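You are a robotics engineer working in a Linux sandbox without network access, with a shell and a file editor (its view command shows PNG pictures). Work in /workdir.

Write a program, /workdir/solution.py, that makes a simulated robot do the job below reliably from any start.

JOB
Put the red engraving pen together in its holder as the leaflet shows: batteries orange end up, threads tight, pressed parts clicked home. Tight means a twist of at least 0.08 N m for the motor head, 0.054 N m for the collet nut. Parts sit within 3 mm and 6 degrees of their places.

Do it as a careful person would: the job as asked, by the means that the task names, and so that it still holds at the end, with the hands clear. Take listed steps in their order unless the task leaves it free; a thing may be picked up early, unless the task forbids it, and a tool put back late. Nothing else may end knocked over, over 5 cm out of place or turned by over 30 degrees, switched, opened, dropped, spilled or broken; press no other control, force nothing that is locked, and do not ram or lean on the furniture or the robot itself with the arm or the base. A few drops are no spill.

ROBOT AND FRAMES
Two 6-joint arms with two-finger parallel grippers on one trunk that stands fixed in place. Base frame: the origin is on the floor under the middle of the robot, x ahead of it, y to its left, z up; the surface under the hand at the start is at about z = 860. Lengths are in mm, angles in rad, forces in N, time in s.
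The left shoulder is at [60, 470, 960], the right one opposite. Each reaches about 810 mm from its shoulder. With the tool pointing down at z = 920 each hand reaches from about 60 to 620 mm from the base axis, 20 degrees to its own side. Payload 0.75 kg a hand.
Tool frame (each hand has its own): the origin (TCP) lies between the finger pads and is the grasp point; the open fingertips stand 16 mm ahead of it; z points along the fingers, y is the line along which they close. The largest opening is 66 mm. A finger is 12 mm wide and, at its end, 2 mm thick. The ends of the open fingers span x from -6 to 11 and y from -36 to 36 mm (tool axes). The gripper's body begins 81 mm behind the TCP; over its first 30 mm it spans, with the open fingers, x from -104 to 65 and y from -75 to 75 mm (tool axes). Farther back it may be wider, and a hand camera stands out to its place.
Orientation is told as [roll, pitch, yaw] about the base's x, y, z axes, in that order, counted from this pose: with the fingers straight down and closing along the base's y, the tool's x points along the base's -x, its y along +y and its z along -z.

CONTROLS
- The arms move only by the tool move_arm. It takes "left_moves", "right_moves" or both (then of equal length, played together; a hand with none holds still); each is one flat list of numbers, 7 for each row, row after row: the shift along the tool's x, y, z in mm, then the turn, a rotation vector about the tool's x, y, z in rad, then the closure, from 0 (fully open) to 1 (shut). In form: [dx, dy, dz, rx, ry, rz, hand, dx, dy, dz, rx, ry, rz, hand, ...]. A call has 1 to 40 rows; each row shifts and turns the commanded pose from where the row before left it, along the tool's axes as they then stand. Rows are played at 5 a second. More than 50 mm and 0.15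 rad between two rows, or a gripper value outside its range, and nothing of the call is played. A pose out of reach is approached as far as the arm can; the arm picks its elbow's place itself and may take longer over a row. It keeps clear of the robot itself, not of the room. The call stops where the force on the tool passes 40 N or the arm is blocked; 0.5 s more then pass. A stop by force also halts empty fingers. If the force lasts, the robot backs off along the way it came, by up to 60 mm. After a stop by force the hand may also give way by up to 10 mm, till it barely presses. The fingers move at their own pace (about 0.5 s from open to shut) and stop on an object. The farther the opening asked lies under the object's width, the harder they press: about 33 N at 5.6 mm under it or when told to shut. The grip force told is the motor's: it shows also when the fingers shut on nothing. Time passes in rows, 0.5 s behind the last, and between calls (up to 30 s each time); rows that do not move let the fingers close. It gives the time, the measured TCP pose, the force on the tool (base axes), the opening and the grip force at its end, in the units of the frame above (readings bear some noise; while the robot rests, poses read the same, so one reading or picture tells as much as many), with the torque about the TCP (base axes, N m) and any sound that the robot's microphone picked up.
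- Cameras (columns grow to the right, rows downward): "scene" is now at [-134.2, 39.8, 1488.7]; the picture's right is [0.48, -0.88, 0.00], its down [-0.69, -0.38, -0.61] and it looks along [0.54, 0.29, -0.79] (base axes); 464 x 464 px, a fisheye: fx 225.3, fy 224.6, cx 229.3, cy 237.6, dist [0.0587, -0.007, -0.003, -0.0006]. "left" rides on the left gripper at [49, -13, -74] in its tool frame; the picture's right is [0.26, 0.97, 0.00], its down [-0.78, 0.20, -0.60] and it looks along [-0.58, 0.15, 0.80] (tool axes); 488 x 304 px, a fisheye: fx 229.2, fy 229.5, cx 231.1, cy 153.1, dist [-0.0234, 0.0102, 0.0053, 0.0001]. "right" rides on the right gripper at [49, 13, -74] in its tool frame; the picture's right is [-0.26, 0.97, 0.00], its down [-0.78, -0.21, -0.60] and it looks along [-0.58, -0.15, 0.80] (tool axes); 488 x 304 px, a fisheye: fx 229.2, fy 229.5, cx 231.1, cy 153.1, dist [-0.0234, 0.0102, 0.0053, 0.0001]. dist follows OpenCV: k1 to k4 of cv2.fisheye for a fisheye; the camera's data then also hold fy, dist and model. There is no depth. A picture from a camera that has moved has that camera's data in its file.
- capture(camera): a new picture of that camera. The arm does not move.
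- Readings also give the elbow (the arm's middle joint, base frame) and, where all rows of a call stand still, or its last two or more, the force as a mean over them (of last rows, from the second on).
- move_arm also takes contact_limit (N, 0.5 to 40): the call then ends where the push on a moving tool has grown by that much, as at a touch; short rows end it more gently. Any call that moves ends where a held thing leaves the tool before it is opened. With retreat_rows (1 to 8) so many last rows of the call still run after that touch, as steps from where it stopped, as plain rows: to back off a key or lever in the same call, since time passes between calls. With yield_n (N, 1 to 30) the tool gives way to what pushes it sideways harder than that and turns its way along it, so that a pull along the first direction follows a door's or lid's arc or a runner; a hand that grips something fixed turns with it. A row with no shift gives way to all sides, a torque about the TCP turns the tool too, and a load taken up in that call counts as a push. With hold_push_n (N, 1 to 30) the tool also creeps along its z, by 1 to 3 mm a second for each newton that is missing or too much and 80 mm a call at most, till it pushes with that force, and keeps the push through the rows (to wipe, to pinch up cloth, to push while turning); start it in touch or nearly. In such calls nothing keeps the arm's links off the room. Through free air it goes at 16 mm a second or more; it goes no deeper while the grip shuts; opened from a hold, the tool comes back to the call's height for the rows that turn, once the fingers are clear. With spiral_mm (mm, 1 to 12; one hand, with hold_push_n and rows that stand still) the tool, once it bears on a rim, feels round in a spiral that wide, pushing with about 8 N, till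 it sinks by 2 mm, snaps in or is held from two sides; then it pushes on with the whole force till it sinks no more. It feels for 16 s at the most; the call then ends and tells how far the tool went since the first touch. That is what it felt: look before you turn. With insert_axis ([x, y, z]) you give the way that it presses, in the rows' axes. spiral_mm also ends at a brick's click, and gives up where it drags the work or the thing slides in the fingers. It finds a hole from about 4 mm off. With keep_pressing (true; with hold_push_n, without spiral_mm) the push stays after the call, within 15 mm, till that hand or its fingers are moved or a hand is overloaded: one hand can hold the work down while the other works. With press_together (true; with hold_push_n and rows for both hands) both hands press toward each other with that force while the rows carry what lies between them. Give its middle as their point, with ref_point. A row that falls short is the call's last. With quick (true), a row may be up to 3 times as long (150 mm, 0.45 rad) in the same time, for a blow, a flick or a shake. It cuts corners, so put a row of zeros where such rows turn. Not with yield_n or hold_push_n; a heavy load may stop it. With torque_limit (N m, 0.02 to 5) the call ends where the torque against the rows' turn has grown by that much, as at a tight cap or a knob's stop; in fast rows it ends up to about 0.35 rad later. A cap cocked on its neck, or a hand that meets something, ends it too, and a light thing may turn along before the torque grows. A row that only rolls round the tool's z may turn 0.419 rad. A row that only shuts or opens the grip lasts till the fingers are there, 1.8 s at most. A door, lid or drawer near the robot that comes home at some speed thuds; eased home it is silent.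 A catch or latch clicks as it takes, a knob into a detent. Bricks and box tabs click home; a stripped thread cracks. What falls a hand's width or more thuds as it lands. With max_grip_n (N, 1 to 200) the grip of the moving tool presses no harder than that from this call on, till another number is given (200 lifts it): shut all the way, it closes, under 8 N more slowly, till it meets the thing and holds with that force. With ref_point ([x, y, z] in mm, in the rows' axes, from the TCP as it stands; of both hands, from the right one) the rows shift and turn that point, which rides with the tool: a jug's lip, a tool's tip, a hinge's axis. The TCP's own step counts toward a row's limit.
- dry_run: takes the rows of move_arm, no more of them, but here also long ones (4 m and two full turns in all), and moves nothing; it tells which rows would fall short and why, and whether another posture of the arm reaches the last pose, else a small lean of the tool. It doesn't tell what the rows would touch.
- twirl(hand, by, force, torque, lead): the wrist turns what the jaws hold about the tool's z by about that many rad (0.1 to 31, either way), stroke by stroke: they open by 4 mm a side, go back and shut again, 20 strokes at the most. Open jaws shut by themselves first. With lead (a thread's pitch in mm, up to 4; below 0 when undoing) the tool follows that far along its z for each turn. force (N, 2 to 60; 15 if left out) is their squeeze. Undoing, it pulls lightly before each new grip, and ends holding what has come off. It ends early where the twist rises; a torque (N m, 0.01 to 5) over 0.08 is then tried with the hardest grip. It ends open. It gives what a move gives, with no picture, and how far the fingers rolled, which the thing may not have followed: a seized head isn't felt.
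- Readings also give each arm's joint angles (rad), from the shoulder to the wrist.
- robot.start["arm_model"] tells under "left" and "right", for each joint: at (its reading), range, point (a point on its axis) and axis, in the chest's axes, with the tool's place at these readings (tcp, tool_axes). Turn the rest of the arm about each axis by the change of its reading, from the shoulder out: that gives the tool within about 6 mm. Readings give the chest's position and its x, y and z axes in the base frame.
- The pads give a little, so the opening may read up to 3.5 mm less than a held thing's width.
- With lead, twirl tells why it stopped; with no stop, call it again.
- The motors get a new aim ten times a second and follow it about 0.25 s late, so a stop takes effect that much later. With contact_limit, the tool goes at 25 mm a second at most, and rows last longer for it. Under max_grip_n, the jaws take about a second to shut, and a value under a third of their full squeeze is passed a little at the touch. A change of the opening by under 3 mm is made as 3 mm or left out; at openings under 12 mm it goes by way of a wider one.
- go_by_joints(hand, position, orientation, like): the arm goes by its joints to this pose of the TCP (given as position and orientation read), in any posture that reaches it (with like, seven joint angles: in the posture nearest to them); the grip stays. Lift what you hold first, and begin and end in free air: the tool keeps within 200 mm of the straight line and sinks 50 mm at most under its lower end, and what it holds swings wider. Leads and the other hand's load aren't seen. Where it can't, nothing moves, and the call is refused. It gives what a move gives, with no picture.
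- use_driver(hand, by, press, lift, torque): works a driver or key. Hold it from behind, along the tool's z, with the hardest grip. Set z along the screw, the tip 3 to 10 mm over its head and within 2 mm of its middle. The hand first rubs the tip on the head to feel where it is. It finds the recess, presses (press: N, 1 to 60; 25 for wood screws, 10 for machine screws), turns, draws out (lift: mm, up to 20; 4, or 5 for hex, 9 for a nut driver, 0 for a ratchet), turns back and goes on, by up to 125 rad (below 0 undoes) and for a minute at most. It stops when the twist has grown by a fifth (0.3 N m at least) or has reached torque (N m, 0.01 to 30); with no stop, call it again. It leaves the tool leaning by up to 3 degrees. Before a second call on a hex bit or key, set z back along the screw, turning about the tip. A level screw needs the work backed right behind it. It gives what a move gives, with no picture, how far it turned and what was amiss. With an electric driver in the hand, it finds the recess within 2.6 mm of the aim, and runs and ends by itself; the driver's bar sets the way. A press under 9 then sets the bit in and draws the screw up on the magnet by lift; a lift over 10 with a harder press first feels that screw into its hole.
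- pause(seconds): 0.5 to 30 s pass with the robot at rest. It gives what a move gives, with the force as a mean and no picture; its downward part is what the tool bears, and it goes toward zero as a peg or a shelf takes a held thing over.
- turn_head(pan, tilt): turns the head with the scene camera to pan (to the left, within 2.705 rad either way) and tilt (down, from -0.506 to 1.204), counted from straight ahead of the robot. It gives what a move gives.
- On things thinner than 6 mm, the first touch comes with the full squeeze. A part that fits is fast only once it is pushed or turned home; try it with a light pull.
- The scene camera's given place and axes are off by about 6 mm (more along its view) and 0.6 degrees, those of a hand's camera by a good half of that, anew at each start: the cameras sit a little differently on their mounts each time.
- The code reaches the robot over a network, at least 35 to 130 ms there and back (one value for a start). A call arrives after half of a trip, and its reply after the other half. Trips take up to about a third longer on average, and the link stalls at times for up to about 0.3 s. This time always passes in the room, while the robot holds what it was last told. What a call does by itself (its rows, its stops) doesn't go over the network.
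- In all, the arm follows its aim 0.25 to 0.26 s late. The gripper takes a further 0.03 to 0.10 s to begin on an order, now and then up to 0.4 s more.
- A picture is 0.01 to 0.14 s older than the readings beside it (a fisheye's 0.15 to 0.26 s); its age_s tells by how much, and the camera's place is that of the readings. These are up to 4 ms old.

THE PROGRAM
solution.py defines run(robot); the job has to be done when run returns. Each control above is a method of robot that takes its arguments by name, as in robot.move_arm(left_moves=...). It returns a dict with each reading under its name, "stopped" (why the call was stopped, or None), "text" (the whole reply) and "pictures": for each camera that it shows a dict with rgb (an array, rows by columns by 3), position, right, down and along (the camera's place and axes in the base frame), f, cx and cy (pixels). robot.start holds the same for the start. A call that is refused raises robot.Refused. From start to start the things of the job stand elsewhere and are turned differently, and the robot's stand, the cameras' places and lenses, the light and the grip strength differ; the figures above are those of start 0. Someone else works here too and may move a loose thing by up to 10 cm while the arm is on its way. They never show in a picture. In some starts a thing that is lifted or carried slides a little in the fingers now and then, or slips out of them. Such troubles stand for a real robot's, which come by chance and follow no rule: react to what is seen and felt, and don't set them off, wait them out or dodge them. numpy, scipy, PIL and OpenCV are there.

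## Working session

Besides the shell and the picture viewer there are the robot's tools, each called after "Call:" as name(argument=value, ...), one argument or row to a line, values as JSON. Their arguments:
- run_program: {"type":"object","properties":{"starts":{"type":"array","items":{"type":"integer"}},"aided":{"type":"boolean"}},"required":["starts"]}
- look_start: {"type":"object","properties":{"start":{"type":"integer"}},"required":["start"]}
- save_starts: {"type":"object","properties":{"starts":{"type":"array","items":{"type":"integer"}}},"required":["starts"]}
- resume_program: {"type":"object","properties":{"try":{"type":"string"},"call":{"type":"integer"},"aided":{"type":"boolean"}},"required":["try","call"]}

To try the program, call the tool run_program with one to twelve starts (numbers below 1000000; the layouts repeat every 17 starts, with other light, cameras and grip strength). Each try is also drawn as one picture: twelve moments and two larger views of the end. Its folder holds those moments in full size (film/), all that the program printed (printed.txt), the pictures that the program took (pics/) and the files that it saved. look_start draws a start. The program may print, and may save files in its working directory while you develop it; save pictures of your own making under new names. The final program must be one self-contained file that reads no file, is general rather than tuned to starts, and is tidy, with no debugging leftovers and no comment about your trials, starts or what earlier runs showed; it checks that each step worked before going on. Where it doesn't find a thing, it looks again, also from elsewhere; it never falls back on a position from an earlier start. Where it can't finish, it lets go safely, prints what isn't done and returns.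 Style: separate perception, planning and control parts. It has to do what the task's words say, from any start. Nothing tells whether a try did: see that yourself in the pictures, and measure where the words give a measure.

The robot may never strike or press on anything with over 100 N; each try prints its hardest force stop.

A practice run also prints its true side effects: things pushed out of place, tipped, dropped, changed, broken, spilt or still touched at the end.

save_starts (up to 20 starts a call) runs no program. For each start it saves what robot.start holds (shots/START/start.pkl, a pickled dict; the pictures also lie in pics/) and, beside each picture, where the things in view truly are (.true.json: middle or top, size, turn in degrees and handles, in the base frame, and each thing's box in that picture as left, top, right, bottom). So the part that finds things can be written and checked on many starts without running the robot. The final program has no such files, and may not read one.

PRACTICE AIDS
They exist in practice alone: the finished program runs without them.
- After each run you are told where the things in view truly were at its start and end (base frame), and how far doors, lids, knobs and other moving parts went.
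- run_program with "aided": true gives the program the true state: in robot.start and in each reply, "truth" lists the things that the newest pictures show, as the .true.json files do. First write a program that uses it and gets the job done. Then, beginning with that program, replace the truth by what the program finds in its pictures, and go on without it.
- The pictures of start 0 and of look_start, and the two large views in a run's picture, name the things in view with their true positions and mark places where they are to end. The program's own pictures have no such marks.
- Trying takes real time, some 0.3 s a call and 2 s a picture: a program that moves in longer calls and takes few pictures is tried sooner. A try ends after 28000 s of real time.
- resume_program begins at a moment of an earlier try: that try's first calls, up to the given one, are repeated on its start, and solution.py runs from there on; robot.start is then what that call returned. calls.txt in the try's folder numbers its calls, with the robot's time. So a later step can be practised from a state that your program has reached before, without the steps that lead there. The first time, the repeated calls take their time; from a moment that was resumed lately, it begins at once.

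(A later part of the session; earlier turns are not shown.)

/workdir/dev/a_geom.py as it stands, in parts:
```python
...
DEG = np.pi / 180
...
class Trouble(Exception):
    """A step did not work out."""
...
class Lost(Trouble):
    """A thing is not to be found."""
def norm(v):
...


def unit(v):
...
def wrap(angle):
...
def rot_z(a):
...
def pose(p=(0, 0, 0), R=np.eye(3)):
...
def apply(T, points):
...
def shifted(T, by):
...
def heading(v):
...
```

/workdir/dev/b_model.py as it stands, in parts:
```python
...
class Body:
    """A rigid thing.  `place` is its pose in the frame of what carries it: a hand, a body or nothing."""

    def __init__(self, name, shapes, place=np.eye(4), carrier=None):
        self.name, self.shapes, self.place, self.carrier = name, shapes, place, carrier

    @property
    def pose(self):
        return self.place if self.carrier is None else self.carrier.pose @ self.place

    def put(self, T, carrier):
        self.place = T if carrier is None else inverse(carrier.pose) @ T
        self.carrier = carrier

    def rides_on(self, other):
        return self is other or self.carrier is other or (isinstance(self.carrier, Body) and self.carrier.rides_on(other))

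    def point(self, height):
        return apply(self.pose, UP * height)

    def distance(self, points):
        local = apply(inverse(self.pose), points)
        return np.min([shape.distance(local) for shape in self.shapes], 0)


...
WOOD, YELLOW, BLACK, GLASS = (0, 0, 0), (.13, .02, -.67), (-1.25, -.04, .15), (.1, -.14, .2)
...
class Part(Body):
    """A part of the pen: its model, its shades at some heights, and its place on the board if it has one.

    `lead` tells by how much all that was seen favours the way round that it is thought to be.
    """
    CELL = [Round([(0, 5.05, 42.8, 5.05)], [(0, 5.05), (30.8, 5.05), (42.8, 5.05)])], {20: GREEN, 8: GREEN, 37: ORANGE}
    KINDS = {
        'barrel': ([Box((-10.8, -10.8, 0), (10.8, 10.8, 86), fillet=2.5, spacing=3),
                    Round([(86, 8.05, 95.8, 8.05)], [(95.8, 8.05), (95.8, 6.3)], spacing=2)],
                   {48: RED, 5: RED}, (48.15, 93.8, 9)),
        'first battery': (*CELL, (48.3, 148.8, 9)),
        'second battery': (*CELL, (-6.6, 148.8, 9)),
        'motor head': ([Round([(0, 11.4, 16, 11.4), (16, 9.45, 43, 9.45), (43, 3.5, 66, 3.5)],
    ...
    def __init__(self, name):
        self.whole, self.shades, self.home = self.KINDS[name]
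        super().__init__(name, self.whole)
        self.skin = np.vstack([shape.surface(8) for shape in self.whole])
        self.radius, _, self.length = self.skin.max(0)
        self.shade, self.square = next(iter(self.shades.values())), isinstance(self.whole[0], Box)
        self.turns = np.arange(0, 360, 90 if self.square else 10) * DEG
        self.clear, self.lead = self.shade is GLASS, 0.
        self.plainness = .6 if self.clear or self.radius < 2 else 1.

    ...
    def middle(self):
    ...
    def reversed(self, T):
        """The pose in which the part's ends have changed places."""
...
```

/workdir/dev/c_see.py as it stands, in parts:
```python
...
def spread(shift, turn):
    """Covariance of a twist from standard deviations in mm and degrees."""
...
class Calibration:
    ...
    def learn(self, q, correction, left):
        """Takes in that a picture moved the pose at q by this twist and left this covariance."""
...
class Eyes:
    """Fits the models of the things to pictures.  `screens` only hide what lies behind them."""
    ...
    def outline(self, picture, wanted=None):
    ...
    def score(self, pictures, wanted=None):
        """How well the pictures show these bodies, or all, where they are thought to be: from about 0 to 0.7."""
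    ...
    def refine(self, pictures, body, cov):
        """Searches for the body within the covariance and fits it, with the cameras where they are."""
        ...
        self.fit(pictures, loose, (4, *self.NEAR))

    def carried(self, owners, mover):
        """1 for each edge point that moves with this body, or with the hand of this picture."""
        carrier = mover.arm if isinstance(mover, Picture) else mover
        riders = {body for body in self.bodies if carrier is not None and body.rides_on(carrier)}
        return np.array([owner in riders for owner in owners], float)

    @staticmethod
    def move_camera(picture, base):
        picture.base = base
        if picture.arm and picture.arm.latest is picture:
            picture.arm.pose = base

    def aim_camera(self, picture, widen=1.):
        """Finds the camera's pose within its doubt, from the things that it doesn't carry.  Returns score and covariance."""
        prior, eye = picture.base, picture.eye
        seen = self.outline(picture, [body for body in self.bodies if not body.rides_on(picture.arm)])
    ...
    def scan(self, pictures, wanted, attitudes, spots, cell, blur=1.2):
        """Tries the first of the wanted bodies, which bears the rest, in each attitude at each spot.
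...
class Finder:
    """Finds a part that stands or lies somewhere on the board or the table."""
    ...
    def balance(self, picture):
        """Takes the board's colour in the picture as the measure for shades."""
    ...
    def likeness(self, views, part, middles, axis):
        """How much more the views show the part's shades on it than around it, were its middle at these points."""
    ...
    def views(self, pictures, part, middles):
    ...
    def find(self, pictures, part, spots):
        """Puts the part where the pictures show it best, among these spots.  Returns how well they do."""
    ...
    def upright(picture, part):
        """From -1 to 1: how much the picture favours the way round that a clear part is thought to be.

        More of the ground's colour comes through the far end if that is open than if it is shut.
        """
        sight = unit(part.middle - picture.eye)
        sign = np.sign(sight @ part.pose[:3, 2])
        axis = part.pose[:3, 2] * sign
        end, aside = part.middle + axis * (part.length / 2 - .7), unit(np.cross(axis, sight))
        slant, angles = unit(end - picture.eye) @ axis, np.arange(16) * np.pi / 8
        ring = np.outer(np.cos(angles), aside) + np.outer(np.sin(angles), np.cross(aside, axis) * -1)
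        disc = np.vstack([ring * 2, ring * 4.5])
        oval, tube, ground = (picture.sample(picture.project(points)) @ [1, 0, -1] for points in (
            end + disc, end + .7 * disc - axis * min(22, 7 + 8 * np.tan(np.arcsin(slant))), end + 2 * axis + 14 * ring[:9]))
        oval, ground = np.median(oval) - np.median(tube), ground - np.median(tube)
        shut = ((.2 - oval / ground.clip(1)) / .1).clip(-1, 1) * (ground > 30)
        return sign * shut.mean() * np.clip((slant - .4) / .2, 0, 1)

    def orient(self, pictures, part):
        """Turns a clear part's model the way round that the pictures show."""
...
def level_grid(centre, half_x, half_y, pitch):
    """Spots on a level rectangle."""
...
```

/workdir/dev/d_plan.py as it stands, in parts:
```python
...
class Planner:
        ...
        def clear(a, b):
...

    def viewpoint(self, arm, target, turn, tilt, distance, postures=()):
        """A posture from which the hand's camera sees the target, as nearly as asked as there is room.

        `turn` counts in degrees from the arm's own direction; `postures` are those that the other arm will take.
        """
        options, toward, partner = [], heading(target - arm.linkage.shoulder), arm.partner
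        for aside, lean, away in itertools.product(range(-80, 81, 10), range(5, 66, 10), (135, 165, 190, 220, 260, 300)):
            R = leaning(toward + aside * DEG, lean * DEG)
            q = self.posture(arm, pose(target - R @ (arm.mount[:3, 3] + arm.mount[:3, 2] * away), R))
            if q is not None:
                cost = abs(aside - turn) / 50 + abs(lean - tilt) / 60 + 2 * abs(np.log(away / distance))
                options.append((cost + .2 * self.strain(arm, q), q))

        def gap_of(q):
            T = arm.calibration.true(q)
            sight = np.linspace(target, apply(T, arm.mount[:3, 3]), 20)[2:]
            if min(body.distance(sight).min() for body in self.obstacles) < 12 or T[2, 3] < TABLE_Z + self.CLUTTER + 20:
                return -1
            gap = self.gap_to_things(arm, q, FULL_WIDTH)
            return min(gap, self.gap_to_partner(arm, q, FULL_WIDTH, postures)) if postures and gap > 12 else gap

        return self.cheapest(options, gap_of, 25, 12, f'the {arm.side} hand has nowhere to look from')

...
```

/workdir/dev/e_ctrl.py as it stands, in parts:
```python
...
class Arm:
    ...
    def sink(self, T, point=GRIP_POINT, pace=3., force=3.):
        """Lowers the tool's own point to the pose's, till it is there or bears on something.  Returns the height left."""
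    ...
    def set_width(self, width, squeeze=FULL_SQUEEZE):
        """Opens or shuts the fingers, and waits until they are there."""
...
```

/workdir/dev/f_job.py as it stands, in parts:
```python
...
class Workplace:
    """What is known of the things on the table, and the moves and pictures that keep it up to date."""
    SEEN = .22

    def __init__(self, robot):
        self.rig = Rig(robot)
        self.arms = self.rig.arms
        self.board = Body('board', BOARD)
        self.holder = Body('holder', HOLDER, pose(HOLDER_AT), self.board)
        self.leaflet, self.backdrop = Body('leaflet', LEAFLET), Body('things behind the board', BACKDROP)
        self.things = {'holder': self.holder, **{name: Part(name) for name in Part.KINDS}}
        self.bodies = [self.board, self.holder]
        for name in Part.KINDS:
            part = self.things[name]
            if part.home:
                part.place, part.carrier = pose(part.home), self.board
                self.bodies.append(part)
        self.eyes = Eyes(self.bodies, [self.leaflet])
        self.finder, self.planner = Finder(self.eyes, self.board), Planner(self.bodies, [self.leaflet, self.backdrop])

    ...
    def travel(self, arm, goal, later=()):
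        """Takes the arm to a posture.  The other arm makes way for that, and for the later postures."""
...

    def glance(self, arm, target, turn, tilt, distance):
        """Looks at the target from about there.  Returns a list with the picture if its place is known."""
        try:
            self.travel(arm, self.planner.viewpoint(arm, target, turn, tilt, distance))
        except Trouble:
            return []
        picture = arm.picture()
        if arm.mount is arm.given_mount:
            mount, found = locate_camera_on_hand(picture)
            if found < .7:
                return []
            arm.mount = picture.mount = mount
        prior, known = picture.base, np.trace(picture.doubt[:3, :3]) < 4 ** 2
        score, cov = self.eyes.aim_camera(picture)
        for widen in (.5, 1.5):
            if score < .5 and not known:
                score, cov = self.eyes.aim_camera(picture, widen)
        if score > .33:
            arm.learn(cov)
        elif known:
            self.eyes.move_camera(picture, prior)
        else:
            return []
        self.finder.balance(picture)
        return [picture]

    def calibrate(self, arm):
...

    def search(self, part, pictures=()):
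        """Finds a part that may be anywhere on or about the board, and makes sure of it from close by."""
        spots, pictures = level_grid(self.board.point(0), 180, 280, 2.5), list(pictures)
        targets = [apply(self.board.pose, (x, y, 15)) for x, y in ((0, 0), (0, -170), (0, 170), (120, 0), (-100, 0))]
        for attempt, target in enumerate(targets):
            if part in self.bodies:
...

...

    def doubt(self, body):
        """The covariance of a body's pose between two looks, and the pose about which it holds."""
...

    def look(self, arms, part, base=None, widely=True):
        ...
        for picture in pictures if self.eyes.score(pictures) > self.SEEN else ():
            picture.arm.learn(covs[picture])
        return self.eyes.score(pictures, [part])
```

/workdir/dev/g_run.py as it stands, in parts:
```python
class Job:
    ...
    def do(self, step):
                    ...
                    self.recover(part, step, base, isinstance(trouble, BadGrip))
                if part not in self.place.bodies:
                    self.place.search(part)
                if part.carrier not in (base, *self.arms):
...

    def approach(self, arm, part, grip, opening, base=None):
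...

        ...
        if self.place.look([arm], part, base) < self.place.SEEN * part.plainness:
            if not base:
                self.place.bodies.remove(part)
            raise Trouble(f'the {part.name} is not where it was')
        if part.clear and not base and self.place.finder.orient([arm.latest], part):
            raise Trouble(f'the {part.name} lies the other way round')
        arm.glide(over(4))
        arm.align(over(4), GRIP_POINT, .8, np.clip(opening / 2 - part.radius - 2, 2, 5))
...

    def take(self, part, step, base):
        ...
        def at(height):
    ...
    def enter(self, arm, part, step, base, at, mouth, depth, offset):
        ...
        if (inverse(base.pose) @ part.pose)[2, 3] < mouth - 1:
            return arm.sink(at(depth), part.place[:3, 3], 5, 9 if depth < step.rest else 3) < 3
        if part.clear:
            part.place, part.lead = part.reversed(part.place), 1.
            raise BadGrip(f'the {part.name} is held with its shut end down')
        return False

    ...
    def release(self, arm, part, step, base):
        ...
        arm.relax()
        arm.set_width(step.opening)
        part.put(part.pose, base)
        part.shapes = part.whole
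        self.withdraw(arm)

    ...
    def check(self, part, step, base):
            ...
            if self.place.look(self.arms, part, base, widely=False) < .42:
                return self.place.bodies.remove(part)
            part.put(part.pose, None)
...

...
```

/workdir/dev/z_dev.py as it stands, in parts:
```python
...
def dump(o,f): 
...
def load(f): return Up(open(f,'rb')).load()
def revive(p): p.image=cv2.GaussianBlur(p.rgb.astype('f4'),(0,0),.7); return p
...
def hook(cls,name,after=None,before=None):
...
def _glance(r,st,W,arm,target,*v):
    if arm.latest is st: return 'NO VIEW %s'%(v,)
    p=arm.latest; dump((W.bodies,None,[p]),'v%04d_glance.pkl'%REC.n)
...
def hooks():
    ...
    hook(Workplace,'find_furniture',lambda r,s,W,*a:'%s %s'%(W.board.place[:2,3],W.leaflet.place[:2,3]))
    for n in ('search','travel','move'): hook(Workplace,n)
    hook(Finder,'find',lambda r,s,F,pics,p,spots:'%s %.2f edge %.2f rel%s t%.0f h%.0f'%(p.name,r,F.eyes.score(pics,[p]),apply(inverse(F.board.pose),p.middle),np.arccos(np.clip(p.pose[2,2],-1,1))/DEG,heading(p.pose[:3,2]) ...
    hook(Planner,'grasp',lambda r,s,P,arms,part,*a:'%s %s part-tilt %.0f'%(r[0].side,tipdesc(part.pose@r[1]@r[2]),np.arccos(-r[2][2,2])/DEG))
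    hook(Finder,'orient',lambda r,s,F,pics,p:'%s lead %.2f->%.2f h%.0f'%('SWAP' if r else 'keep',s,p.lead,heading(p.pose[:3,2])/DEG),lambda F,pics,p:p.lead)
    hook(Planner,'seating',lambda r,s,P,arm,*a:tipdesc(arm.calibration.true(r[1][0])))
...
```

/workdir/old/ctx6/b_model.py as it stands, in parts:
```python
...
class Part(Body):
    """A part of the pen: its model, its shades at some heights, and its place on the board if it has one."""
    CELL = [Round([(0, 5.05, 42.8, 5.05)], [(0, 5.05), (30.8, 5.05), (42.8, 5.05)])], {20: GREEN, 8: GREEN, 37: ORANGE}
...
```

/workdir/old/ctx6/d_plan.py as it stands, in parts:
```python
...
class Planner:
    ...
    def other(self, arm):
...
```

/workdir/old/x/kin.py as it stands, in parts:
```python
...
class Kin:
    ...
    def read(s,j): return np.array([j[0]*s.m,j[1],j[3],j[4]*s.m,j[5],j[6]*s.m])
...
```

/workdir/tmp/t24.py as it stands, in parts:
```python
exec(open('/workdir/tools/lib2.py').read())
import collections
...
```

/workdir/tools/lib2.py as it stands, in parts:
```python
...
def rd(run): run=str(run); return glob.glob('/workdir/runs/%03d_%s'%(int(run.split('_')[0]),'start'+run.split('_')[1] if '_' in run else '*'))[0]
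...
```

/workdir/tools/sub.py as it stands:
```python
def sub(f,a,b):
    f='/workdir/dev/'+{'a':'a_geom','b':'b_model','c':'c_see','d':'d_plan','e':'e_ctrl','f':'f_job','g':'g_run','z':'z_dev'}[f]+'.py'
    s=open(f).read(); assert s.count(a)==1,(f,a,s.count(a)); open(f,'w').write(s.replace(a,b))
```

```bash
cd /workdir && cat tools/lib2.py; cp -r dev old/ctx9; PYTHONPATH=tools python - <<'E'
from sub import sub
sub('b','''    """A part of the pen: its model, its shades at some heights, and its place on the board if it has one.

    `lead` tells by how much all that was seen favours the way round that it is thought to be.
    """''','''    """A part of the pen: its model, its shades at some heights, and its place on the board if it has one."""''')
sub('b','''        self.clear, self.lead = self.shade is GLASS, 0.
        self.plainness = .6 if self.clear or self.radius < 2 else 1.''','''        self.clear = self.shade is GLASS
        self.plainness = .45 if self.clear else .6 if self.radius < 2 else 1.''')
sub('c',"np.cross(aside, axis) * -1)","np.cross(axis, aside))")
sub('g','''        if part.clear and not base and self.place.finder.orient([arm.latest], part):
            raise Trouble(f'the {part.name} lies the other way round')
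''','')
sub('g','''            return arm.sink(at(depth), part.place[:3, 3], 5, 9 if depth < step.rest else 3) < 3
        if part.clear:
            part.place, part.lead = part.reversed(part.place), 1.
''','''            left = arm.sink(at(depth), part.place[:3, 3], 5, 9 if depth < step.rest else 3)
            return self.clicked or left < {'drop': 8, 'snap': 5}.get(step.fastening, 3)
        if part.clear:
            part.place = part.reversed(part.place)
''')
sub('d','''    def viewpoint(self, arm, target, turn, tilt, distance, postures=()):
        """A posture from which the hand's camera sees the target, as nearly as asked as there is room.

        `turn` counts in degrees from the arm's own direction; `postures` are those that the other arm will take.
        """''','''    def viewpoint(self, arm, target, turn, tilt, distance, postures=(), unlike=()):
        """A posture from which the hand's camera sees the target, as nearly as asked as there is room.

        `turn` counts in degrees from the arm's own direction; `postures` are those that the other arm will
        take, and `unlike` are pictures that the view has to differ from.
        """''')
sub('d','''            if q is not None:
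                cost = abs(aside - turn)''','''            if q is not None and all(unit(target - other.eye) @ R @ arm.mount[:3, 2] < np.cos(20 * DEG) for other in unlike):
                cost = abs(aside - turn)''')
sub('f','''    def glance(self, arm, target, turn, tilt, distance):
        """Looks at the target from about there.  Returns a list with the picture if its place is known."""
        try:
            self.travel(arm, self.planner.viewpoint(arm, target, turn, tilt, distance))''','''    def glance(self, arm, target, turn, tilt, distance, unlike=()):
        """Looks at the target from about there.  Returns a list with the picture if its place is known."""
        try:
            self.travel(arm, self.planner.viewpoint(arm, target, turn, tilt, distance, unlike=unlike))''')
sub('z','''    hook(Finder,'orient',lambda r,s,F,pics,p:'%s lead %.2f->%.2f h%.0f'%('SWAP' if r else 'keep',s,p.lead,heading(p.pose[:3,2])/DEG),lambda F,pics,p:p.lead)''',
'''    hook(Finder,'orient',lambda r,s,F,pics,p:'%s h%.0f t%.0f'%(' '.join('%.2f'%F.upright(x,p) for x in pics),heading(p.pose[:3,2])/DEG,np.arccos(p.pose[2,2])/DEG))''')
sub('z',"'NO VIEW %s'%(v,)","'NO VIEW %s'%(v[:3],)")
E
ls runs/052_start53 | head -30; ls runs/052_start53/v*.pkl | wc -l
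```

```text
import sys,pickle,json,glob,time,os
for f in ('a_geom','b_model','c_see','d_plan','e_ctrl','f_job','g_run','z_dev'):
    if os.path.exists(f'/workdir/dev/{f}.py'): exec(compile(open(f'/workdir/dev/{f}.py').read(),f,'exec'))
def grid(ims,cols,out='/workdir/tmp/a.png'):
    h=max(i.shape[0] for i in ims); w=max(i.shape[1] for i in ims); ims=[cv2.copyMakeBorder(i,0,h-i.shape[0],0,w-i.shape[1],0) for i in ims]
    while len(ims)%cols: ims.append(np.zeros_like(ims[0]))
    cv2.imwrite(out,np.vstack([np.hstack(ims[i:i+cols]) for i in range(0,len(ims),cols)]))
def rundir(n): return glob.glob('/workdir/runs/%03d_*'%int(n))[0]
def view(run,call):
    f=glob.glob(rundir(run)+'/v%04d_*.pkl'%int(call))[-1]; b,a,p=load(f); return Eyes(b),[revive(x) for x in p],f.split('/')[-1][:-4]
COL=[(200,0,0),(0,0,220),(0,150,0),(0,140,255),(160,0,160),(120,120,0),(0,0,0)]
def plot(curves,title='',w=310,h=300):
    im=np.full((h,w,3),255,'u1'); X=np.concatenate([c[0] for c in curves]); Y=np.concatenate([c[1] for c in curves])
    x0,x1,y0,y1=X.min(),X.max()+1e-9,Y.min(),Y.max()+1e-9
    fx=lambda x:(30+(x-x0)/(x1-x0)*(w-38)); fy=lambda y:(h-18-(y-y0)/(y1-y0)*(h-36))
    for lo,hi,ax in ((x0,x1,0),(y0,y1,1)):
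        st=10**np.floor(np.log10((hi-lo)/2.5)); st*=1 if (hi-lo)/st<8 else 2 if (hi-lo)/st<16 else 5
        for v in np.arange(np.ceil(lo/st),hi/st)*st:
            if ax==0: cv2.line(im,(int(fx(v)),15),(int(fx(v)),h-15),(220,)*3); cv2.putText(im,'%g'%round(v,4),(int(fx(v))-8,h-3),0,.35,(0,0,0))
            else: cv2.line(im,(28,int(fy(v))),(w,int(fy(v))),(220,)*3); cv2.putText(im,'%g'%round(v,4),(0,int(fy(v))+3),0,.35,(0,0,0))
    for (x,y),c in zip(curves,COL):
        P=np.c_[fx(np.array(x)),fy(np.array(y))].round().astype(int); cv2.polylines(im,[P],False,c,1,cv2.LINE_AA)
        for p in P: cv2.circle(im,tuple(p.tolist()),2,c,-1)
    cv2.putText(im,title,(35,11),0,.4,(0,0,0)); return im
def rd(run): run=str(run); return glob.glob('/workdir/runs/%03d_%s'%(int(run.split('_')[0]),'start'+run.split('_')[1] if '_' in run else '*'))[0]
def V(run,c):
    f=glob.glob(rd(run)+'/v%04d_*.pkl'%c)[-1]; b,a,p=load(f); return Eyes(b),[revive(x) for x in p],{x.name:x for x in b}
def LOG(run): return {n:(name,kw,r) for n,name,kw,r in pickle.load(open(rd(run)+'/log.pkl','rb'))}
calls.txt
ck_0.pkl
ck_1.pkl
ck_2.pkl
ck_3.pkl
ck_4.pkl
ck_5.pkl
ck_6.pkl
ck_7.pkl
ck_8.pkl
film
film.png
log.pkl
pics
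printed.txt
solution.py
v0003_glance.pkl
v0006_glance.pkl
v0009_glance.pkl
v0011_glance.pkl
v0013_glance.pkl
v0016_glance.pkl
v0018_glance.pkl
v0020_glance.pkl
v0023_glance.pkl
v0025_glance.pkl
v0027_glance.pkl
v0029_glance.pkl
v0031_glance.pkl
v0033_glance.pkl
92
```

```bash
cd /workdir && cat > tmp/t30.py <<'E'
exec(open('/workdir/tools/lib2.py').read())
import collections
rng=np.random.default_rng(0); R=collections.defaultdict(list)
for d in sys.argv[1:]:
  for f in sorted(glob.glob(rd(d)+'/v*.pkl')):
    b,_,P=load(f); E=Eyes(b); F=Finder(E,b[0])
    for p in P:
        revive(p); F.balance(p)
        if E.score([p])<.33: continue
        for part in b[1:]:
            if part.carrier not in (None,b[0]): continue
            if part.name!='holder' and norm(part.middle-p.eye)>300: continue
            for k in (0,1):
                pl=part.place
                if k:
                    a=rng.uniform(0,6.3); part.put(shifted(part.pose,30*np.array([np.cos(a),np.sin(a),0])),part.carrier)
                n=E.outline(p,[part]).trust.sum(); 
                if n>0:
                    sc=E.score([p],[part])
                    lk=0
                    if part.name!='holder': m=part.middle[None]; lk=F.likeness(F.views([p],part,m),part,m,part.pose[:3,2])[0]
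                    R[part.name,k].append((n,sc,lk,norm(part.pose[:3,3]-p.eye),int(d[-2:]),int(f.split('/')[-1][1:5])))
                part.place=pl
pickle.dump(dict(R),open('tmp/stock.pkl','wb'))
E
time OMP_NUM_THREADS=1 python tmp/t30.py 52_52 52_53 52_59 52_60 53_61 53_62 53_63 53_64 53_65 53_66 53_67 53_71 53_72 53_74
cat > tmp/t31.py <<'E'
import pickle,numpy as np
np.set_printoptions(precision=2,suppress=True,linewidth=200)
R=pickle.load(open('tmp/stock.pkl','rb'))
for (n,k),v in sorted(R.items()):
    v=np.array(v); 
    w=v[v[:,0]>=12]
    if len(w): print(n,k,len(v),len(w),'n',np.quantile(v[:,0],[.1,.5,.9]),'score',np.quantile(w[:,1],[0,.01,.05,.5,.9,.99]),'lk',np.quantile(w[:,2],[0,.05,.5,.95]))
E
python tmp/t31.py
```

```text
barrel 0 78 56 n [ 3.08 22.84 51.78] score [0.31 0.33 0.42 0.58 0.68 0.71] lk [0.   0.   0.29 0.39]
barrel 1 86 74 n [ 6.22 44.68 62.71] score [-0.05 -0.03 -0.02  0.02  0.09  0.28] lk [-0.29 -0.29  0.    0.23]
burr 0 250 236 n [24.37 32.5  44.08] score [0.09 0.11 0.16 0.44 0.55 0.6 ] lk [-0.69 -0.44 -0.02  0.37]
burr 1 250 240 n [20.   44.22 60.82] score [-0.08 -0.05 -0.03  0.01  0.06  0.18] lk [-0.66 -0.44  0.    0.37]
cap 0 103 103 n [ 51.86  73.62 105.67] score [0.11 0.12 0.13 0.23 0.29 0.34] lk [-0.38  0.    0.52  0.59]
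cap 1 106 104 n [ 41.53  72.81 104.21] score [-0.01 -0.01 -0.    0.05  0.1   0.16] lk [-0.4  -0.33 -0.07  0.17]
collet nut 0 108 91 n [ 7.54 23.84 35.82] score [0.46 0.49 0.53 0.62 0.69 0.75] lk [0.   0.   0.59 0.59]
collet nut 1 113 102 n [13.6  24.44 35.52] score [-0.03 -0.02 -0.    0.03  0.07  0.15] lk [-0.44 -0.22  0.    0.  ]
first battery 0 48 45 n [15.17 30.59 33.91] score [0.58 0.58 0.59 0.65 0.69 0.71] lk [0.2  0.22 0.39 0.58]
first battery 1 55 50 n [14.12 26.49 34.57] score [-0.02 -0.02 -0.01  0.01  0.05  0.13] lk [-0.22 -0.11  0.    0.02]
holder 0 444 356 n [ 4.8  57.61 92.15] score [0.   0.02 0.34 0.52 0.6  0.69] lk [0. 0. 0. 0.]
holder 1 447 364 n [ 4.13 56.3  92.46] score [-0.04 -0.01 -0.    0.05  0.1   0.19] lk [0. 0. 0. 0.]
motor head 0 214 190 n [ 9.98 56.08 83.9 ] score [0.26 0.32 0.39 0.56 0.65 0.73] lk [-0.04  0.    0.24  0.46]
motor head 1 225 215 n [17.72 57.86 91.37] score [-0.06 -0.03 -0.01  0.02  0.08  0.2 ] lk [-0.55 -0.33  0.    0.1 ]
nose ring 0 163 115 n [ 4.55 21.92 37.15] score [0.28 0.36 0.5  0.65 0.7  0.73] lk [0.   0.   0.59 0.59]
nose ring 1 142 121 n [ 8.78 25.87 37.46] score [-0.01 -0.01  0.    0.03  0.06  0.09] lk [-0.22 -0.22  0.    0.  ]
second battery 0 79 73 n [15.37 27.11 34.41] score [0.46 0.48 0.53 0.63 0.69 0.71] lk [0.   0.28 0.39 0.59]
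second battery 1 74 64 n [ 8.34 26.97 37.59] score [-0.02 -0.02 -0.01  0.02  0.11  0.17] lk [-0.22 -0.11  0.    0.12]
sleeve 0 99 98 n [25.8  44.88 53.11] score [0.07 0.18 0.35 0.56 0.66 0.7 ] lk [-0.47  0.13  0.59  0.59]
sleeve 1 108 98 n [12.52 37.43 51.54] score [-0.03 -0.03 -0.01  0.03  0.1   0.18] lk [-0.44 -0.27 -0.02  0.18]
real	1m0.721s
user	0m58.810s
sys	0m0.801s
```

```bash
cd /workdir && python - <<'E'
import pickle,numpy as np
np.set_printoptions(precision=2,suppress=True,linewidth=200)
R=pickle.load(open('tmp/stock.pkl','rb'))
for (n,k),v in sorted(R.items()):
    v=np.array(v); th=.2*{'cap':.45,'burr':.6}.get(n,1)
    w=v[v[:,0]>=15]
    if k==0: print(n,w[w[:,1]<th*1.15])
    else: print('   detect',(w[:,1]<th).mean().round(2))
E
```

```text
barrel []
   detect 0.97
burr [[ 36.57   0.1   -0.29 227.18  53.   105.  ]
 [ 36.57   0.09  -0.29 226.26  53.   196.  ]
 [ 27.14   0.13   0.15 296.17  59.     5.  ]
 [ 37.     0.12  -0.07 224.38  59.   136.  ]
 [ 27.99   0.1   -0.07 288.25  60.     5.  ]
 [ 27.36   0.11  -0.29 297.1   61.     5.  ]
 [ 26.72   0.13  -0.29 303.72  66.     5.  ]
 [ 27.16   0.12  -0.07 295.92  67.     5.  ]]
   detect 0.97
cap []
   detect 0.85
collet nut []
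   detect 1.0
first battery []
   detect 1.0
holder [[ 30.28   0.23   0.   145.24  52.   384.  ]
 [ 37.97   0.04   0.   191.71  60.   226.  ]
 [ 36.2    0.01   0.   189.81  60.   232.  ]
 [ 35.65   0.08   0.   187.56  60.   238.  ]
 [ 41.14   0.09   0.   189.57  60.   244.  ]
 [ 30.19   0.01   0.   184.25  60.   250.  ]
 [ 27.44   0.02   0.   183.75  60.   256.  ]
 [ 27.65   0.04   0.   183.55  60.   262.  ]
 [ 25.85   0.03   0.   182.21  60.   268.  ]
 [ 25.98   0.     0.   180.89  60.   274.  ]
 [ 20.6    0.02   0.   180.58  60.   280.  ]
 [ 16.06   0.05   0.   179.68  60.   286.  ]
 [ 26.33   0.04   0.   235.89  60.   354.  ]]
   detect 1.0
motor head []
   detect 1.0
nose ring []
   detect 1.0
second battery []
   detect 1.0
sleeve [[ 28.28   0.19   0.37 242.97  61.    37.  ]
 [ 50.58   0.07   0.59 181.69  64.    28.  ]
 [ 41.06   0.2    0.59 231.94  64.    31.  ]]
   detect 0.99
```

```bash
cd /workdir && PYTHONPATH=tools python - <<'E'
from sub import sub
s=open('dev/f_job.py').read()
a=s.index('    def search(self, part'); b=s.index('    def doubt(self, body)')
s=s[:a]+'''    def close_views(self, target):
        """Two pictures of the target, from close by and from different sides."""
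        (near, far), pictures = sorted(self.arms, key=lambda arm: norm(target - arm.linkage.shoulder)), []
        for arm, turn in ((near, -40), (near, 40), (far, 0), (near, 0)):
            if len(pictures) < 2:
                pictures += self.glance(arm, target, turn, 15, 165, pictures)
        return pictures

    def search(self, part, pictures=()):
        """Finds a part that may be anywhere on or about the board, and makes sure of it from close by."""
        spots, pictures, finds = level_grid(self.board.point(0), 180, 280, 2.5), list(pictures), [(.1, None)]
        for attempt, (x, y) in enumerate(((0, 0), (0, -170), (0, 170), (120, 0), (-100, 0))):
            self.forget(part)
            target = apply(self.board.pose, (x, y, 15))
            for arm in self.arms if attempt or not pictures else ():
                pictures += self.glance(arm, target, 0, 5, 260) + self.glance(arm, target, -35 * arm.linkage.mirror, 25, 220)
            if self.finder.find(pictures, part, spots) > .1:
                spots = spots[norm((spots - part.middle)[:, :2]) > 15]
                self.bodies.append(part)
                finds.append((self.inspect(part), part.place))
                if finds[-1][0] > .35 * part.plainness:
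                    break
        self.forget(part)
        place = max(finds, key=lambda find: find[0])[1]
        if place is None:
            raise Lost(f'the {part.name} is not to be found')
        part.place = place
        self.bodies.append(part)

    def inspect(self, part):
        """Finds a part's pose from close by.  Returns how well it shows."""
        pictures = self.close_views(part.middle)
        merit = self.finder.find(pictures, part, level_grid(part.middle, 12, 12, 1.5))
        if part.clear and merit > .1:
            for arm in self.arms:
                lengthwise = wrap(2 * (heading(part.pose[:3, 2]) - heading(part.middle - arm.linkage.shoulder))) / 2
                pictures += self.glance(arm, part.middle, lengthwise / DEG, 20, 150, pictures)
            self.finder.orient(pictures, part)
        return merit

    def forget(self, part):
        """Takes a part out of the scene, since its place is not known."""
        if part in self.bodies:
            self.bodies.remove(part)
        self.missed.discard(part)

    def note_absences(self, picture):
        """Notes the loose things that the picture should show well, but doesn't."""
        for thing in self.bodies[1:] if self.eyes.score([picture]) > self.LOCKED else [self.holder]:
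            if thing.carrier in (None, self.board) and thing not in self.faint and norm(thing.point(0) - picture.eye) < 300:
                if self.eyes.outline(picture, [thing]).trust.sum() > 15 and self.eyes.score([picture], [thing]) < .15 * thing.plainness:
                    self.missed.add(thing)

    def take_stock(self):
        """Looks again for the things that were missed, and finds those that have been moved."""
        for thing in [body for body in self.bodies if body in self.missed]:
            pictures = self.close_views(thing.point(10))
            if self.eyes.score(pictures, [thing]) > self.SEEN * thing.plainness:
                self.faint.add(thing)
            elif thing is self.holder:
                self.finder.find_holder(pictures, thing)
            else:
                with contextlib.suppress(Lost):
                    self.search(thing)
        self.missed.clear()

'''+s[b:]
open('dev/f_job.py','w').write(s)
sub('f','''    """What is known of the things on the table, and the moves and pictures that keep it up to date."""
    SEEN = .22
''','''    """What is known of the things on the table, and the moves and pictures that keep it up to date.

    `bodies` are the things whose places are known.  Of these, `missed` ones did not show where they should
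    and may have been moved; `faint` ones were missed before, but were there all the same.
    """
    SEEN, LOCKED = .22, .33
''')
sub('f','''        self.bodies = [self.board, self.holder]
''','''        self.bodies, self.missed, self.faint = [self.board, self.holder], set(), set()
''')
sub('f','''        if score > .33:
''','''        if score > self.LOCKED:
''')
sub('f','''        self.finder.balance(picture)
        return [picture]''','''        self.finder.balance(picture)
        self.note_absences(picture)
        return [picture]''')
sub('f','''            picture.arm.learn(covs[picture])
        return''','''            picture.arm.learn(covs[picture])
        for picture in pictures:
            self.note_absences(picture)
        return''')
sub('b','''    """A rigid thing.  `place` is its pose in the frame of what carries it: a hand, a body or nothing."""
''','''    """A rigid thing.  `place` is its pose in the frame of what carries it: a hand, a body or nothing."""
    plainness = 1.
''')
sub('c','''    @staticmethod
    def upright(picture, part):''','''    def find_holder(self, pictures, holder):
        """Puts the holder, with all that it bears, where the pictures show it best."""
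        was, load = holder.pose, [body for body in self.eyes.bodies if body.rides_on(holder)]
        attitudes = [pose(R=rot_z(turn * DEG) @ was[:3, :3]) for turn in range(-45, 45, 4)]
        found = self.eyes.scan(pictures, load, attitudes, level_grid(was[:3, 3], 110, 110, 2), 25, 2.)
        holder.put(found[0][1] if found else was, self.board)
        self.eyes.refine(pictures, holder, spread((3, 3, .03), (.03, .03, 3)))

    @staticmethod
    def upright(picture, part):''')
sub('g','''                if part not in self.place.bodies:
''','''                self.place.take_stock()
                if part not in self.place.bodies:
''')
sub('g','''            if not base:
                self.place.bodies.remove(part)
            raise Trouble(f'the {part.name} is not where it was')
''','''            if not base:
                self.place.forget(part)
            raise Trouble(f'the {part.name} is not where it was')
        if self.place.missed:
            raise Trouble('something seems to have been moved')
''')
sub('g',"return self.place.bodies.remove(part)","return self.place.forget(part)")
sub('g','''                part.shapes = part.whole
                self.place.bodies.remove(part)''','''                part.shapes = part.whole
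                self.place.forget(part)''')
sub('g','''        arm.set_width(step.opening)
        arm.bias[:3] += (miss''','''        arm.set_width(step.opening)
        if norm(miss) > 6:
            raise Trouble(f'the hand strays as it turns the {part.name}')
        arm.bias[:3] += (miss''')
sub('z','''    for n in ('search','travel','move'): hook(Workplace,n)''','''    for n in ('search','travel','move'): hook(Workplace,n)
    hook(Workplace,'take_stock',lambda r,s,W:s and 'STOCK missed %s faint %s'%(s,[b.name for b in W.faint]),lambda W:[b.name for b in W.missed])
    hook(Finder,'find_holder',lambda r,s,F,pics,h:'%s %.0f score %.2f'%(h.place[:3,3],heading(h.place[:,0])/DEG,F.eyes.score(pics,[h])))''')
E
sed -i "s/|grasp|find '/|grasp|find|STOCK'/" ps; grep -h "miss" runs/052_*/printed.txt | head -20; ./mk dev
```

```text
241-245 stroke miss[0.7 2.9 0.7] bias[-0.  -0.1  0.9]
307-311 stroke miss[1.9 1.4 0.4] bias[0.5 1.8 2.2]
319-323 stroke miss[-0.3 -2.2  0.3] bias[1.4 1.8 2.3]
602-606 stroke miss[ 1.8  1.4 -0.6] bias[0.5 0.8 0.4]
225-229 stroke miss[-0.1  0.4  2.7] bias[ 0.5  0.6 -0. ]
389-393 stroke miss[-2.2  1.4 -0.7] bias[0.5 0.1 0.8]
670-674 stroke miss[ 0.5 -0.8  2.2] bias[0.2 0.1 0.1]
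220-224 stroke miss[16.7  7.2 -0.9] bias[ 5.8  5.6 -0.2]
226-230 stroke miss[11.1  2.  -0.2] bias[ 4.7  7.4 -0.3]
232-236 stroke miss[ 8.8 -0.2  1.9] bias[3.2 8.2 0.2]
238-242 stroke miss[ 9.6 -1.1  0.4] bias[ 4.9 11.5  0.3]
244-248 stroke miss[13.1 -7.4  1.8] bias[ 6.7 13.   0.8]
250-254 stroke miss[11.6 -9.3  2.3] bias[ 7.9 13.7  1.3]
256-260 stroke miss[10.4 -9.3  1.4] bias[ 8.1 14.3  1.7]
262-266 stroke miss[ 10.4 -10.4   1.3] bias[ 8.6 14.3  2. ]
268-272 stroke miss[  9.8 -10.3   1.2] bias[ 8.9 14.6  2.3]
274-278 stroke miss[  9.5 -11.1   0.5] bias[ 9.  14.7  2.5]
280-284 stroke miss[  9.6 -11.6   0. ] bias[ 9.1 14.7  2.5]
286-290 stroke miss[  9.8 -12.    0.2] bias[ 9.6 14.8  2.5]
292-296 stroke miss[  9.4 -11.7  -0.2] bias[ 9.2 14.6  2.5]
```

Call:
run_program(
  starts=[73,61,60,62],
)

```text
start 73: the program ran to its end; ended at 1048 s after 665 calls; force stops 0; side effects: none; picture: runs/054_start73/film.png
truly, at the start (base frame, mm): battery barrel middle [483.0, -16.0, 917.0], turned -90.0 degrees; battery middle [483.0, 39.0, 891.0], turned -90.0 degrees; battery middle [428.0, 39.0, 891.0], turned -90.0 degrees; rubber grip sleeve middle [459.0, -286.0, 883.0], turned 96.0 degrees; motor head middle [480.0, -202.0, 902.0], turned -90.0 degrees; nose ring middle [375.0, -55.0, 873.0], turned -90.0 degrees; collet nut middle [371.0, 2.0, 877.0], turned -90.0 degrees; clear guard cap middle [372.0, -244.0, 879.0], turned 178.0 degrees; pen parts board middle [435.0, -110.0, 872.0], turned -90.0 degrees; assembly holder middle [455.0, -110.0, 890.0], turned -90.0 degrees; polishing cloth middle [435.0, 196.0, 861.0], its own corners [[336.0, 303.0, 861.0], [325.0, 109.0, 861.0], [522.0, 96.0, 862.0], [533.0, 290.0, 862.0]], 100%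 lying open; engraving pen leaflet middle [443.0, -559.0, 993.0], turned -91.0 degrees; heart stencil middle [630.0, -285.0, 860.0], turned -94.0 degrees; leaf stencil middle [630.0, -15.0, 860.0], turned -92.0 degrees; diamond stencil middle [635.0, -150.0, 860.0], turned -88.0 degrees; silver polish tin lid middle [605.0, 200.0, 879.0], turned -90.0 degrees
truly, at the end (base frame, mm): battery barrel middle [456.0, -113.0, 929.0], turned 172.0 degrees; rubber grip sleeve middle [455.0, -113.0, 997.0], turned -127.0 degrees; motor head middle [456.0, -113.0, 1000.0], turned -66.0 degrees; nose ring middle [456.0, -113.0, 1016.0], turned -99.0 degrees; collet nut middle [456.0, -113.0, 1029.0], turned -84.0 degrees; clear guard cap middle [456.0, -113.0, 1043.0], turned -149.0 degrees; polishing cloth middle [435.0, 196.0, 861.0], its own corners [[336.0, 303.0, 861.0], [325.0, 109.0, 861.0], [522.0, 96.0, 862.0], [533.0, 290.0, 862.0]], 100% lying open; engraving pen leaflet middle [443.0, -559.0, 993.0], turned -91.0 degrees; assembly holder middle [456.0, -113.0, 890.0], turned -96.0 degrees; pen parts board middle [435.0, -110.0, 872.0], turned -90.0 degrees
truly, parts that move: top left drawer unit drawer slides from 0 (shut) to 475 (open) mm: 0 at the start, 0 to 0 on the way, 0 at the end; second left drawer unit drawer slides from 0 (shut) to 475 (open) mm: 0 at the start, 0 to 0 on the way, 0 at the end

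start 61: the program ran to its end; ended at 1135 s after 725 calls; force stops 0; side effects: none; picture: runs/054_start61/film.png
truly, at the start (base frame, mm): battery barrel middle [383.0, 134.0, 917.0], turned -90.0 degrees; battery middle [383.0, 189.0, 891.0], turned -90.0 degrees; battery middle [328.0, 189.0, 891.0], turned -90.0 degrees; rubber grip sleeve middle [453.0, -101.0, 872.0], turned 88.0 degrees; motor head middle [380.0, -52.0, 902.0], turned -90.0 degrees; nose ring middle [275.0, 95.0, 873.0], turned -90.0 degrees; yellow-banded burr middle [295.0, -52.0, 893.0], turned -90.0 degrees; collet nut middle [271.0, 152.0, 877.0], turned -90.0 degrees; clear guard cap middle [345.0, -124.0, 879.0], turned -34.0 degrees; assembly holder middle [355.0, 40.0, 890.0], turned -90.0 degrees; pen parts board middle [335.0, 40.0, 872.0], turned -90.0 degrees; polishing cloth middle [335.0, 346.0, 861.0], its own corners [[236.0, 453.0, 861.0], [225.0, 259.0, 861.0], [422.0, 246.0, 862.0], [433.0, 440.0, 862.0]], 100% lying open; engraving pen leaflet middle [332.0, -402.0, 993.0], turned -88.0 degrees; leaf stencil middle [530.0, 135.0, 860.0], turned -92.0 degrees; heart stencil middle [530.0, -135.0, 860.0], turned -94.0 degrees; silver polish tin lid middle [505.0, 350.0, 879.0], turned -90.0 degrees
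truly, at the end (base frame, mm): battery barrel middle [356.0, 40.0, 929.0], turned 177.0 degrees; rubber grip sleeve middle [356.0, 40.0, 997.0], turned -63.0 degrees; motor head middle [356.0, 40.0, 1000.0], turned -62.0 degrees; nose ring middle [356.0, 40.0, 1016.0], turned -97.0 degrees; yellow-banded burr middle [356.0, 40.0, 1041.0], turned -105.0 degrees; collet nut middle [356.0, 40.0, 1029.0], turned -93.0 degrees; clear guard cap middle [356.0, 40.0, 1043.0], turned 113.0 degrees; engraving pen leaflet middle [332.0, -402.0, 993.0], turned -88.0 degrees; polishing cloth middle [335.0, 346.0, 861.0], its own corners [[236.0, 453.0, 861.0], [225.0, 259.0, 861.0], [422.0, 246.0, 862.0], [433.0, 440.0, 862.0]], 100% lying open; silver polish tin lid middle [505.0, 350.0, 879.0], turned -90.0 degrees; pen parts board middle [335.0, 40.0, 872.0], turned -90.0 degrees; silver polish tin middle [505.0, 350.0, 870.0], turned -90.0 degrees; assembly holder middle [356.0, 40.0, 890.0], turned -90.0 degrees; star stencil middle [535.0, -270.0, 860.0], turned -87.0 degrees; slate coaster middle [518.0, -440.0, 862.0], turned -92.0 degrees; heart stencil middle [530.0, -135.0, 860.0], turned -94.0 degrees
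truly, parts that move: top left drawer unit drawer slides from 0 (shut) to 475 (open) mm: 0 at the start, 0 to 0 on the way, 0 at the end; second left drawer unit drawer slides from 0 (shut) to 475 (open) mm: 0 at the start, 0 to 0 on the way, 0 at the end

start 60: the program ran to its end; ended at 967 s after 644 calls; force stops 0; side effects: none; picture: runs/054_start60/film.png
truly, at the start (base frame, mm): battery barrel middle [433.0, 34.0, 917.0], turned -90.0 degrees; battery middle [433.0, 89.0, 891.0], turned -90.0 degrees; battery middle [378.0, 89.0, 891.0], turned -90.0 degrees; rubber grip sleeve middle [355.0, -260.0, 872.0], turned 2.0 degrees; motor head middle [430.0, -152.0, 902.0], turned -90.0 degrees; nose ring middle [325.0, -5.0, 873.0], turned -90.0 degrees; yellow-banded burr middle [345.0, -152.0, 893.0], turned -90.0 degrees; collet nut middle [321.0, 52.0, 877.0], turned -90.0 degrees; clear guard cap middle [307.0, -208.0, 878.0], turned -94.0 degrees; pen parts board middle [385.0, -60.0, 872.0], turned -90.0 degrees; assembly holder middle [405.0, -60.0, 890.0], turned -90.0 degrees; polishing cloth middle [385.0, 246.0, 861.0], its own corners [[286.0, 353.0, 861.0], [275.0, 159.0, 861.0], [472.0, 146.0, 862.0], [483.0, 340.0, 862.0]], 100% lying open; heart stencil middle [580.0, -235.0, 860.0], turned -94.0 degrees; engraving pen leaflet middle [382.0, -516.0, 993.0], turned -85.0 degrees; leaf stencil middle [580.0, 35.0, 860.0], turned -92.0 degrees; diamond stencil middle [585.0, -100.0, 860.0], turned -88.0 degrees
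truly, at the end (base frame, mm): battery barrel middle [406.0, -64.0, 929.0], turned -101.0 degrees; rubber grip sleeve middle [406.0, -64.0, 997.0], turned -43.0 degrees; motor head middle [406.0, -64.0, 1000.0], turned -69.0 degrees; nose ring middle [406.0, -64.0, 1016.0], turned -100.0 degrees; collet nut middle [406.0, -64.0, 1029.0], turned -94.0 degrees; clear guard cap middle [406.0, -64.0, 1043.0], turned -139.0 degrees; engraving pen leaflet middle [382.0, -516.0, 993.0], turned -85.0 degrees; polishing cloth middle [385.0, 246.0, 861.0], its own corners [[286.0, 353.0, 861.0], [275.0, 159.0, 861.0], [472.0, 146.0, 862.0], [483.0, 340.0, 862.0]], 100% lying open; assembly holder middle [406.0, -64.0, 890.0], turned -99.0 degrees; pen parts board middle [385.0, -60.0, 872.0], turned -90.0 degrees; silver polish tin lid middle [555.0, 250.0, 879.0], turned -90.0 degrees; silver polish tin middle [555.0, 250.0, 870.0], turned -90.0 degrees; heart stencil middle [580.0, -235.0, 860.0], turned -94.0 degrees; star stencil middle [585.0, -370.0, 860.0], turned -87.0 degrees
truly, parts that move: top left drawer unit drawer slides from 0 (shut) to 475 (open) mm: 0 at the start, 0 to 0 on the way, 0 at the end; second left drawer unit drawer slides from 0 (shut) to 475 (open) mm: 0 at the start, 0 to 0 on the way, 0 at the end

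start 62: the program ran to its end; ended at 1216 s after 805 calls; force stops 0; side effects: none; picture: runs/054_start62/film.png
truly, at the start (base frame, mm): battery barrel middle [483.0, 184.0, 917.0], turned -90.0 degrees; battery middle [483.0, 239.0, 891.0], turned -90.0 degrees; battery middle [428.0, 239.0, 891.0], turned -90.0 degrees; rubber grip sleeve middle [435.0, -41.0, 883.0], turned -43.0 degrees; motor head middle [480.0, -2.0, 902.0], turned -90.0 degrees; nose ring middle [375.0, 145.0, 873.0], turned -90.0 degrees; collet nut middle [371.0, 202.0, 877.0], turned -90.0 degrees; clear guard cap middle [554.0, -67.0, 870.0], turned -118.0 degrees; pen parts board middle [435.0, 90.0, 872.0], turned -90.0 degrees; assembly holder middle [455.0, 90.0, 890.0], turned -90.0 degrees; engraving pen leaflet middle [430.0, -366.0, 993.0], turned -94.0 degrees; polishing cloth middle [435.0, 396.0, 861.0], its own corners [[336.0, 503.0, 861.0], [325.0, 309.0, 861.0], [522.0, 296.0, 862.0], [533.0, 490.0, 862.0]], 100% lying open; heart stencil middle [630.0, -85.0, 860.0], turned -94.0 degrees; leaf stencil middle [630.0, 185.0, 860.0], turned -92.0 degrees; diamond stencil middle [635.0, 50.0, 860.0], turned -88.0 degrees; silver polish tin lid middle [605.0, 400.0, 879.0], turned -90.0 degrees
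truly, at the end (base frame, mm): battery barrel middle [451.0, 89.0, 929.0], turned -103.0 degrees; rubber grip sleeve middle [451.0, 89.0, 997.0], turned -54.0 degrees; motor head middle [451.0, 89.0, 1000.0], turned -145.0 degrees; nose ring middle [451.0, 89.0, 1016.0], turned -83.0 degrees; yellow-banded burr middle [451.0, 89.0, 1041.0], turned -105.0 degrees; collet nut middle [451.0, 89.0, 1029.0], turned -83.0 degrees; clear guard cap middle [451.0, 89.0, 1043.0], turned 136.0 degrees; engraving pen leaflet middle [430.0, -366.0, 993.0], turned -94.0 degrees; polishing cloth middle [435.0, 396.0, 861.0], its own corners [[336.0, 503.0, 861.0], [325.0, 309.0, 861.0], [522.0, 296.0, 862.0], [533.0, 490.0, 862.0]], 100% lying open; pen parts board middle [435.0, 90.0, 872.0], turned -90.0 degrees; assembly holder middle [451.0, 89.0, 890.0], turned -101.0 degrees
truly, parts that move: top left drawer unit drawer slides from 0 (shut) to 475 (open) mm: 0 at the start, 0 to 0 on the way, 0 at the end; second left drawer unit drawer slides from 0 (shut) to 475 (open) mm: 0 at the start, 0 to 0 on the way, 0 at the end
```

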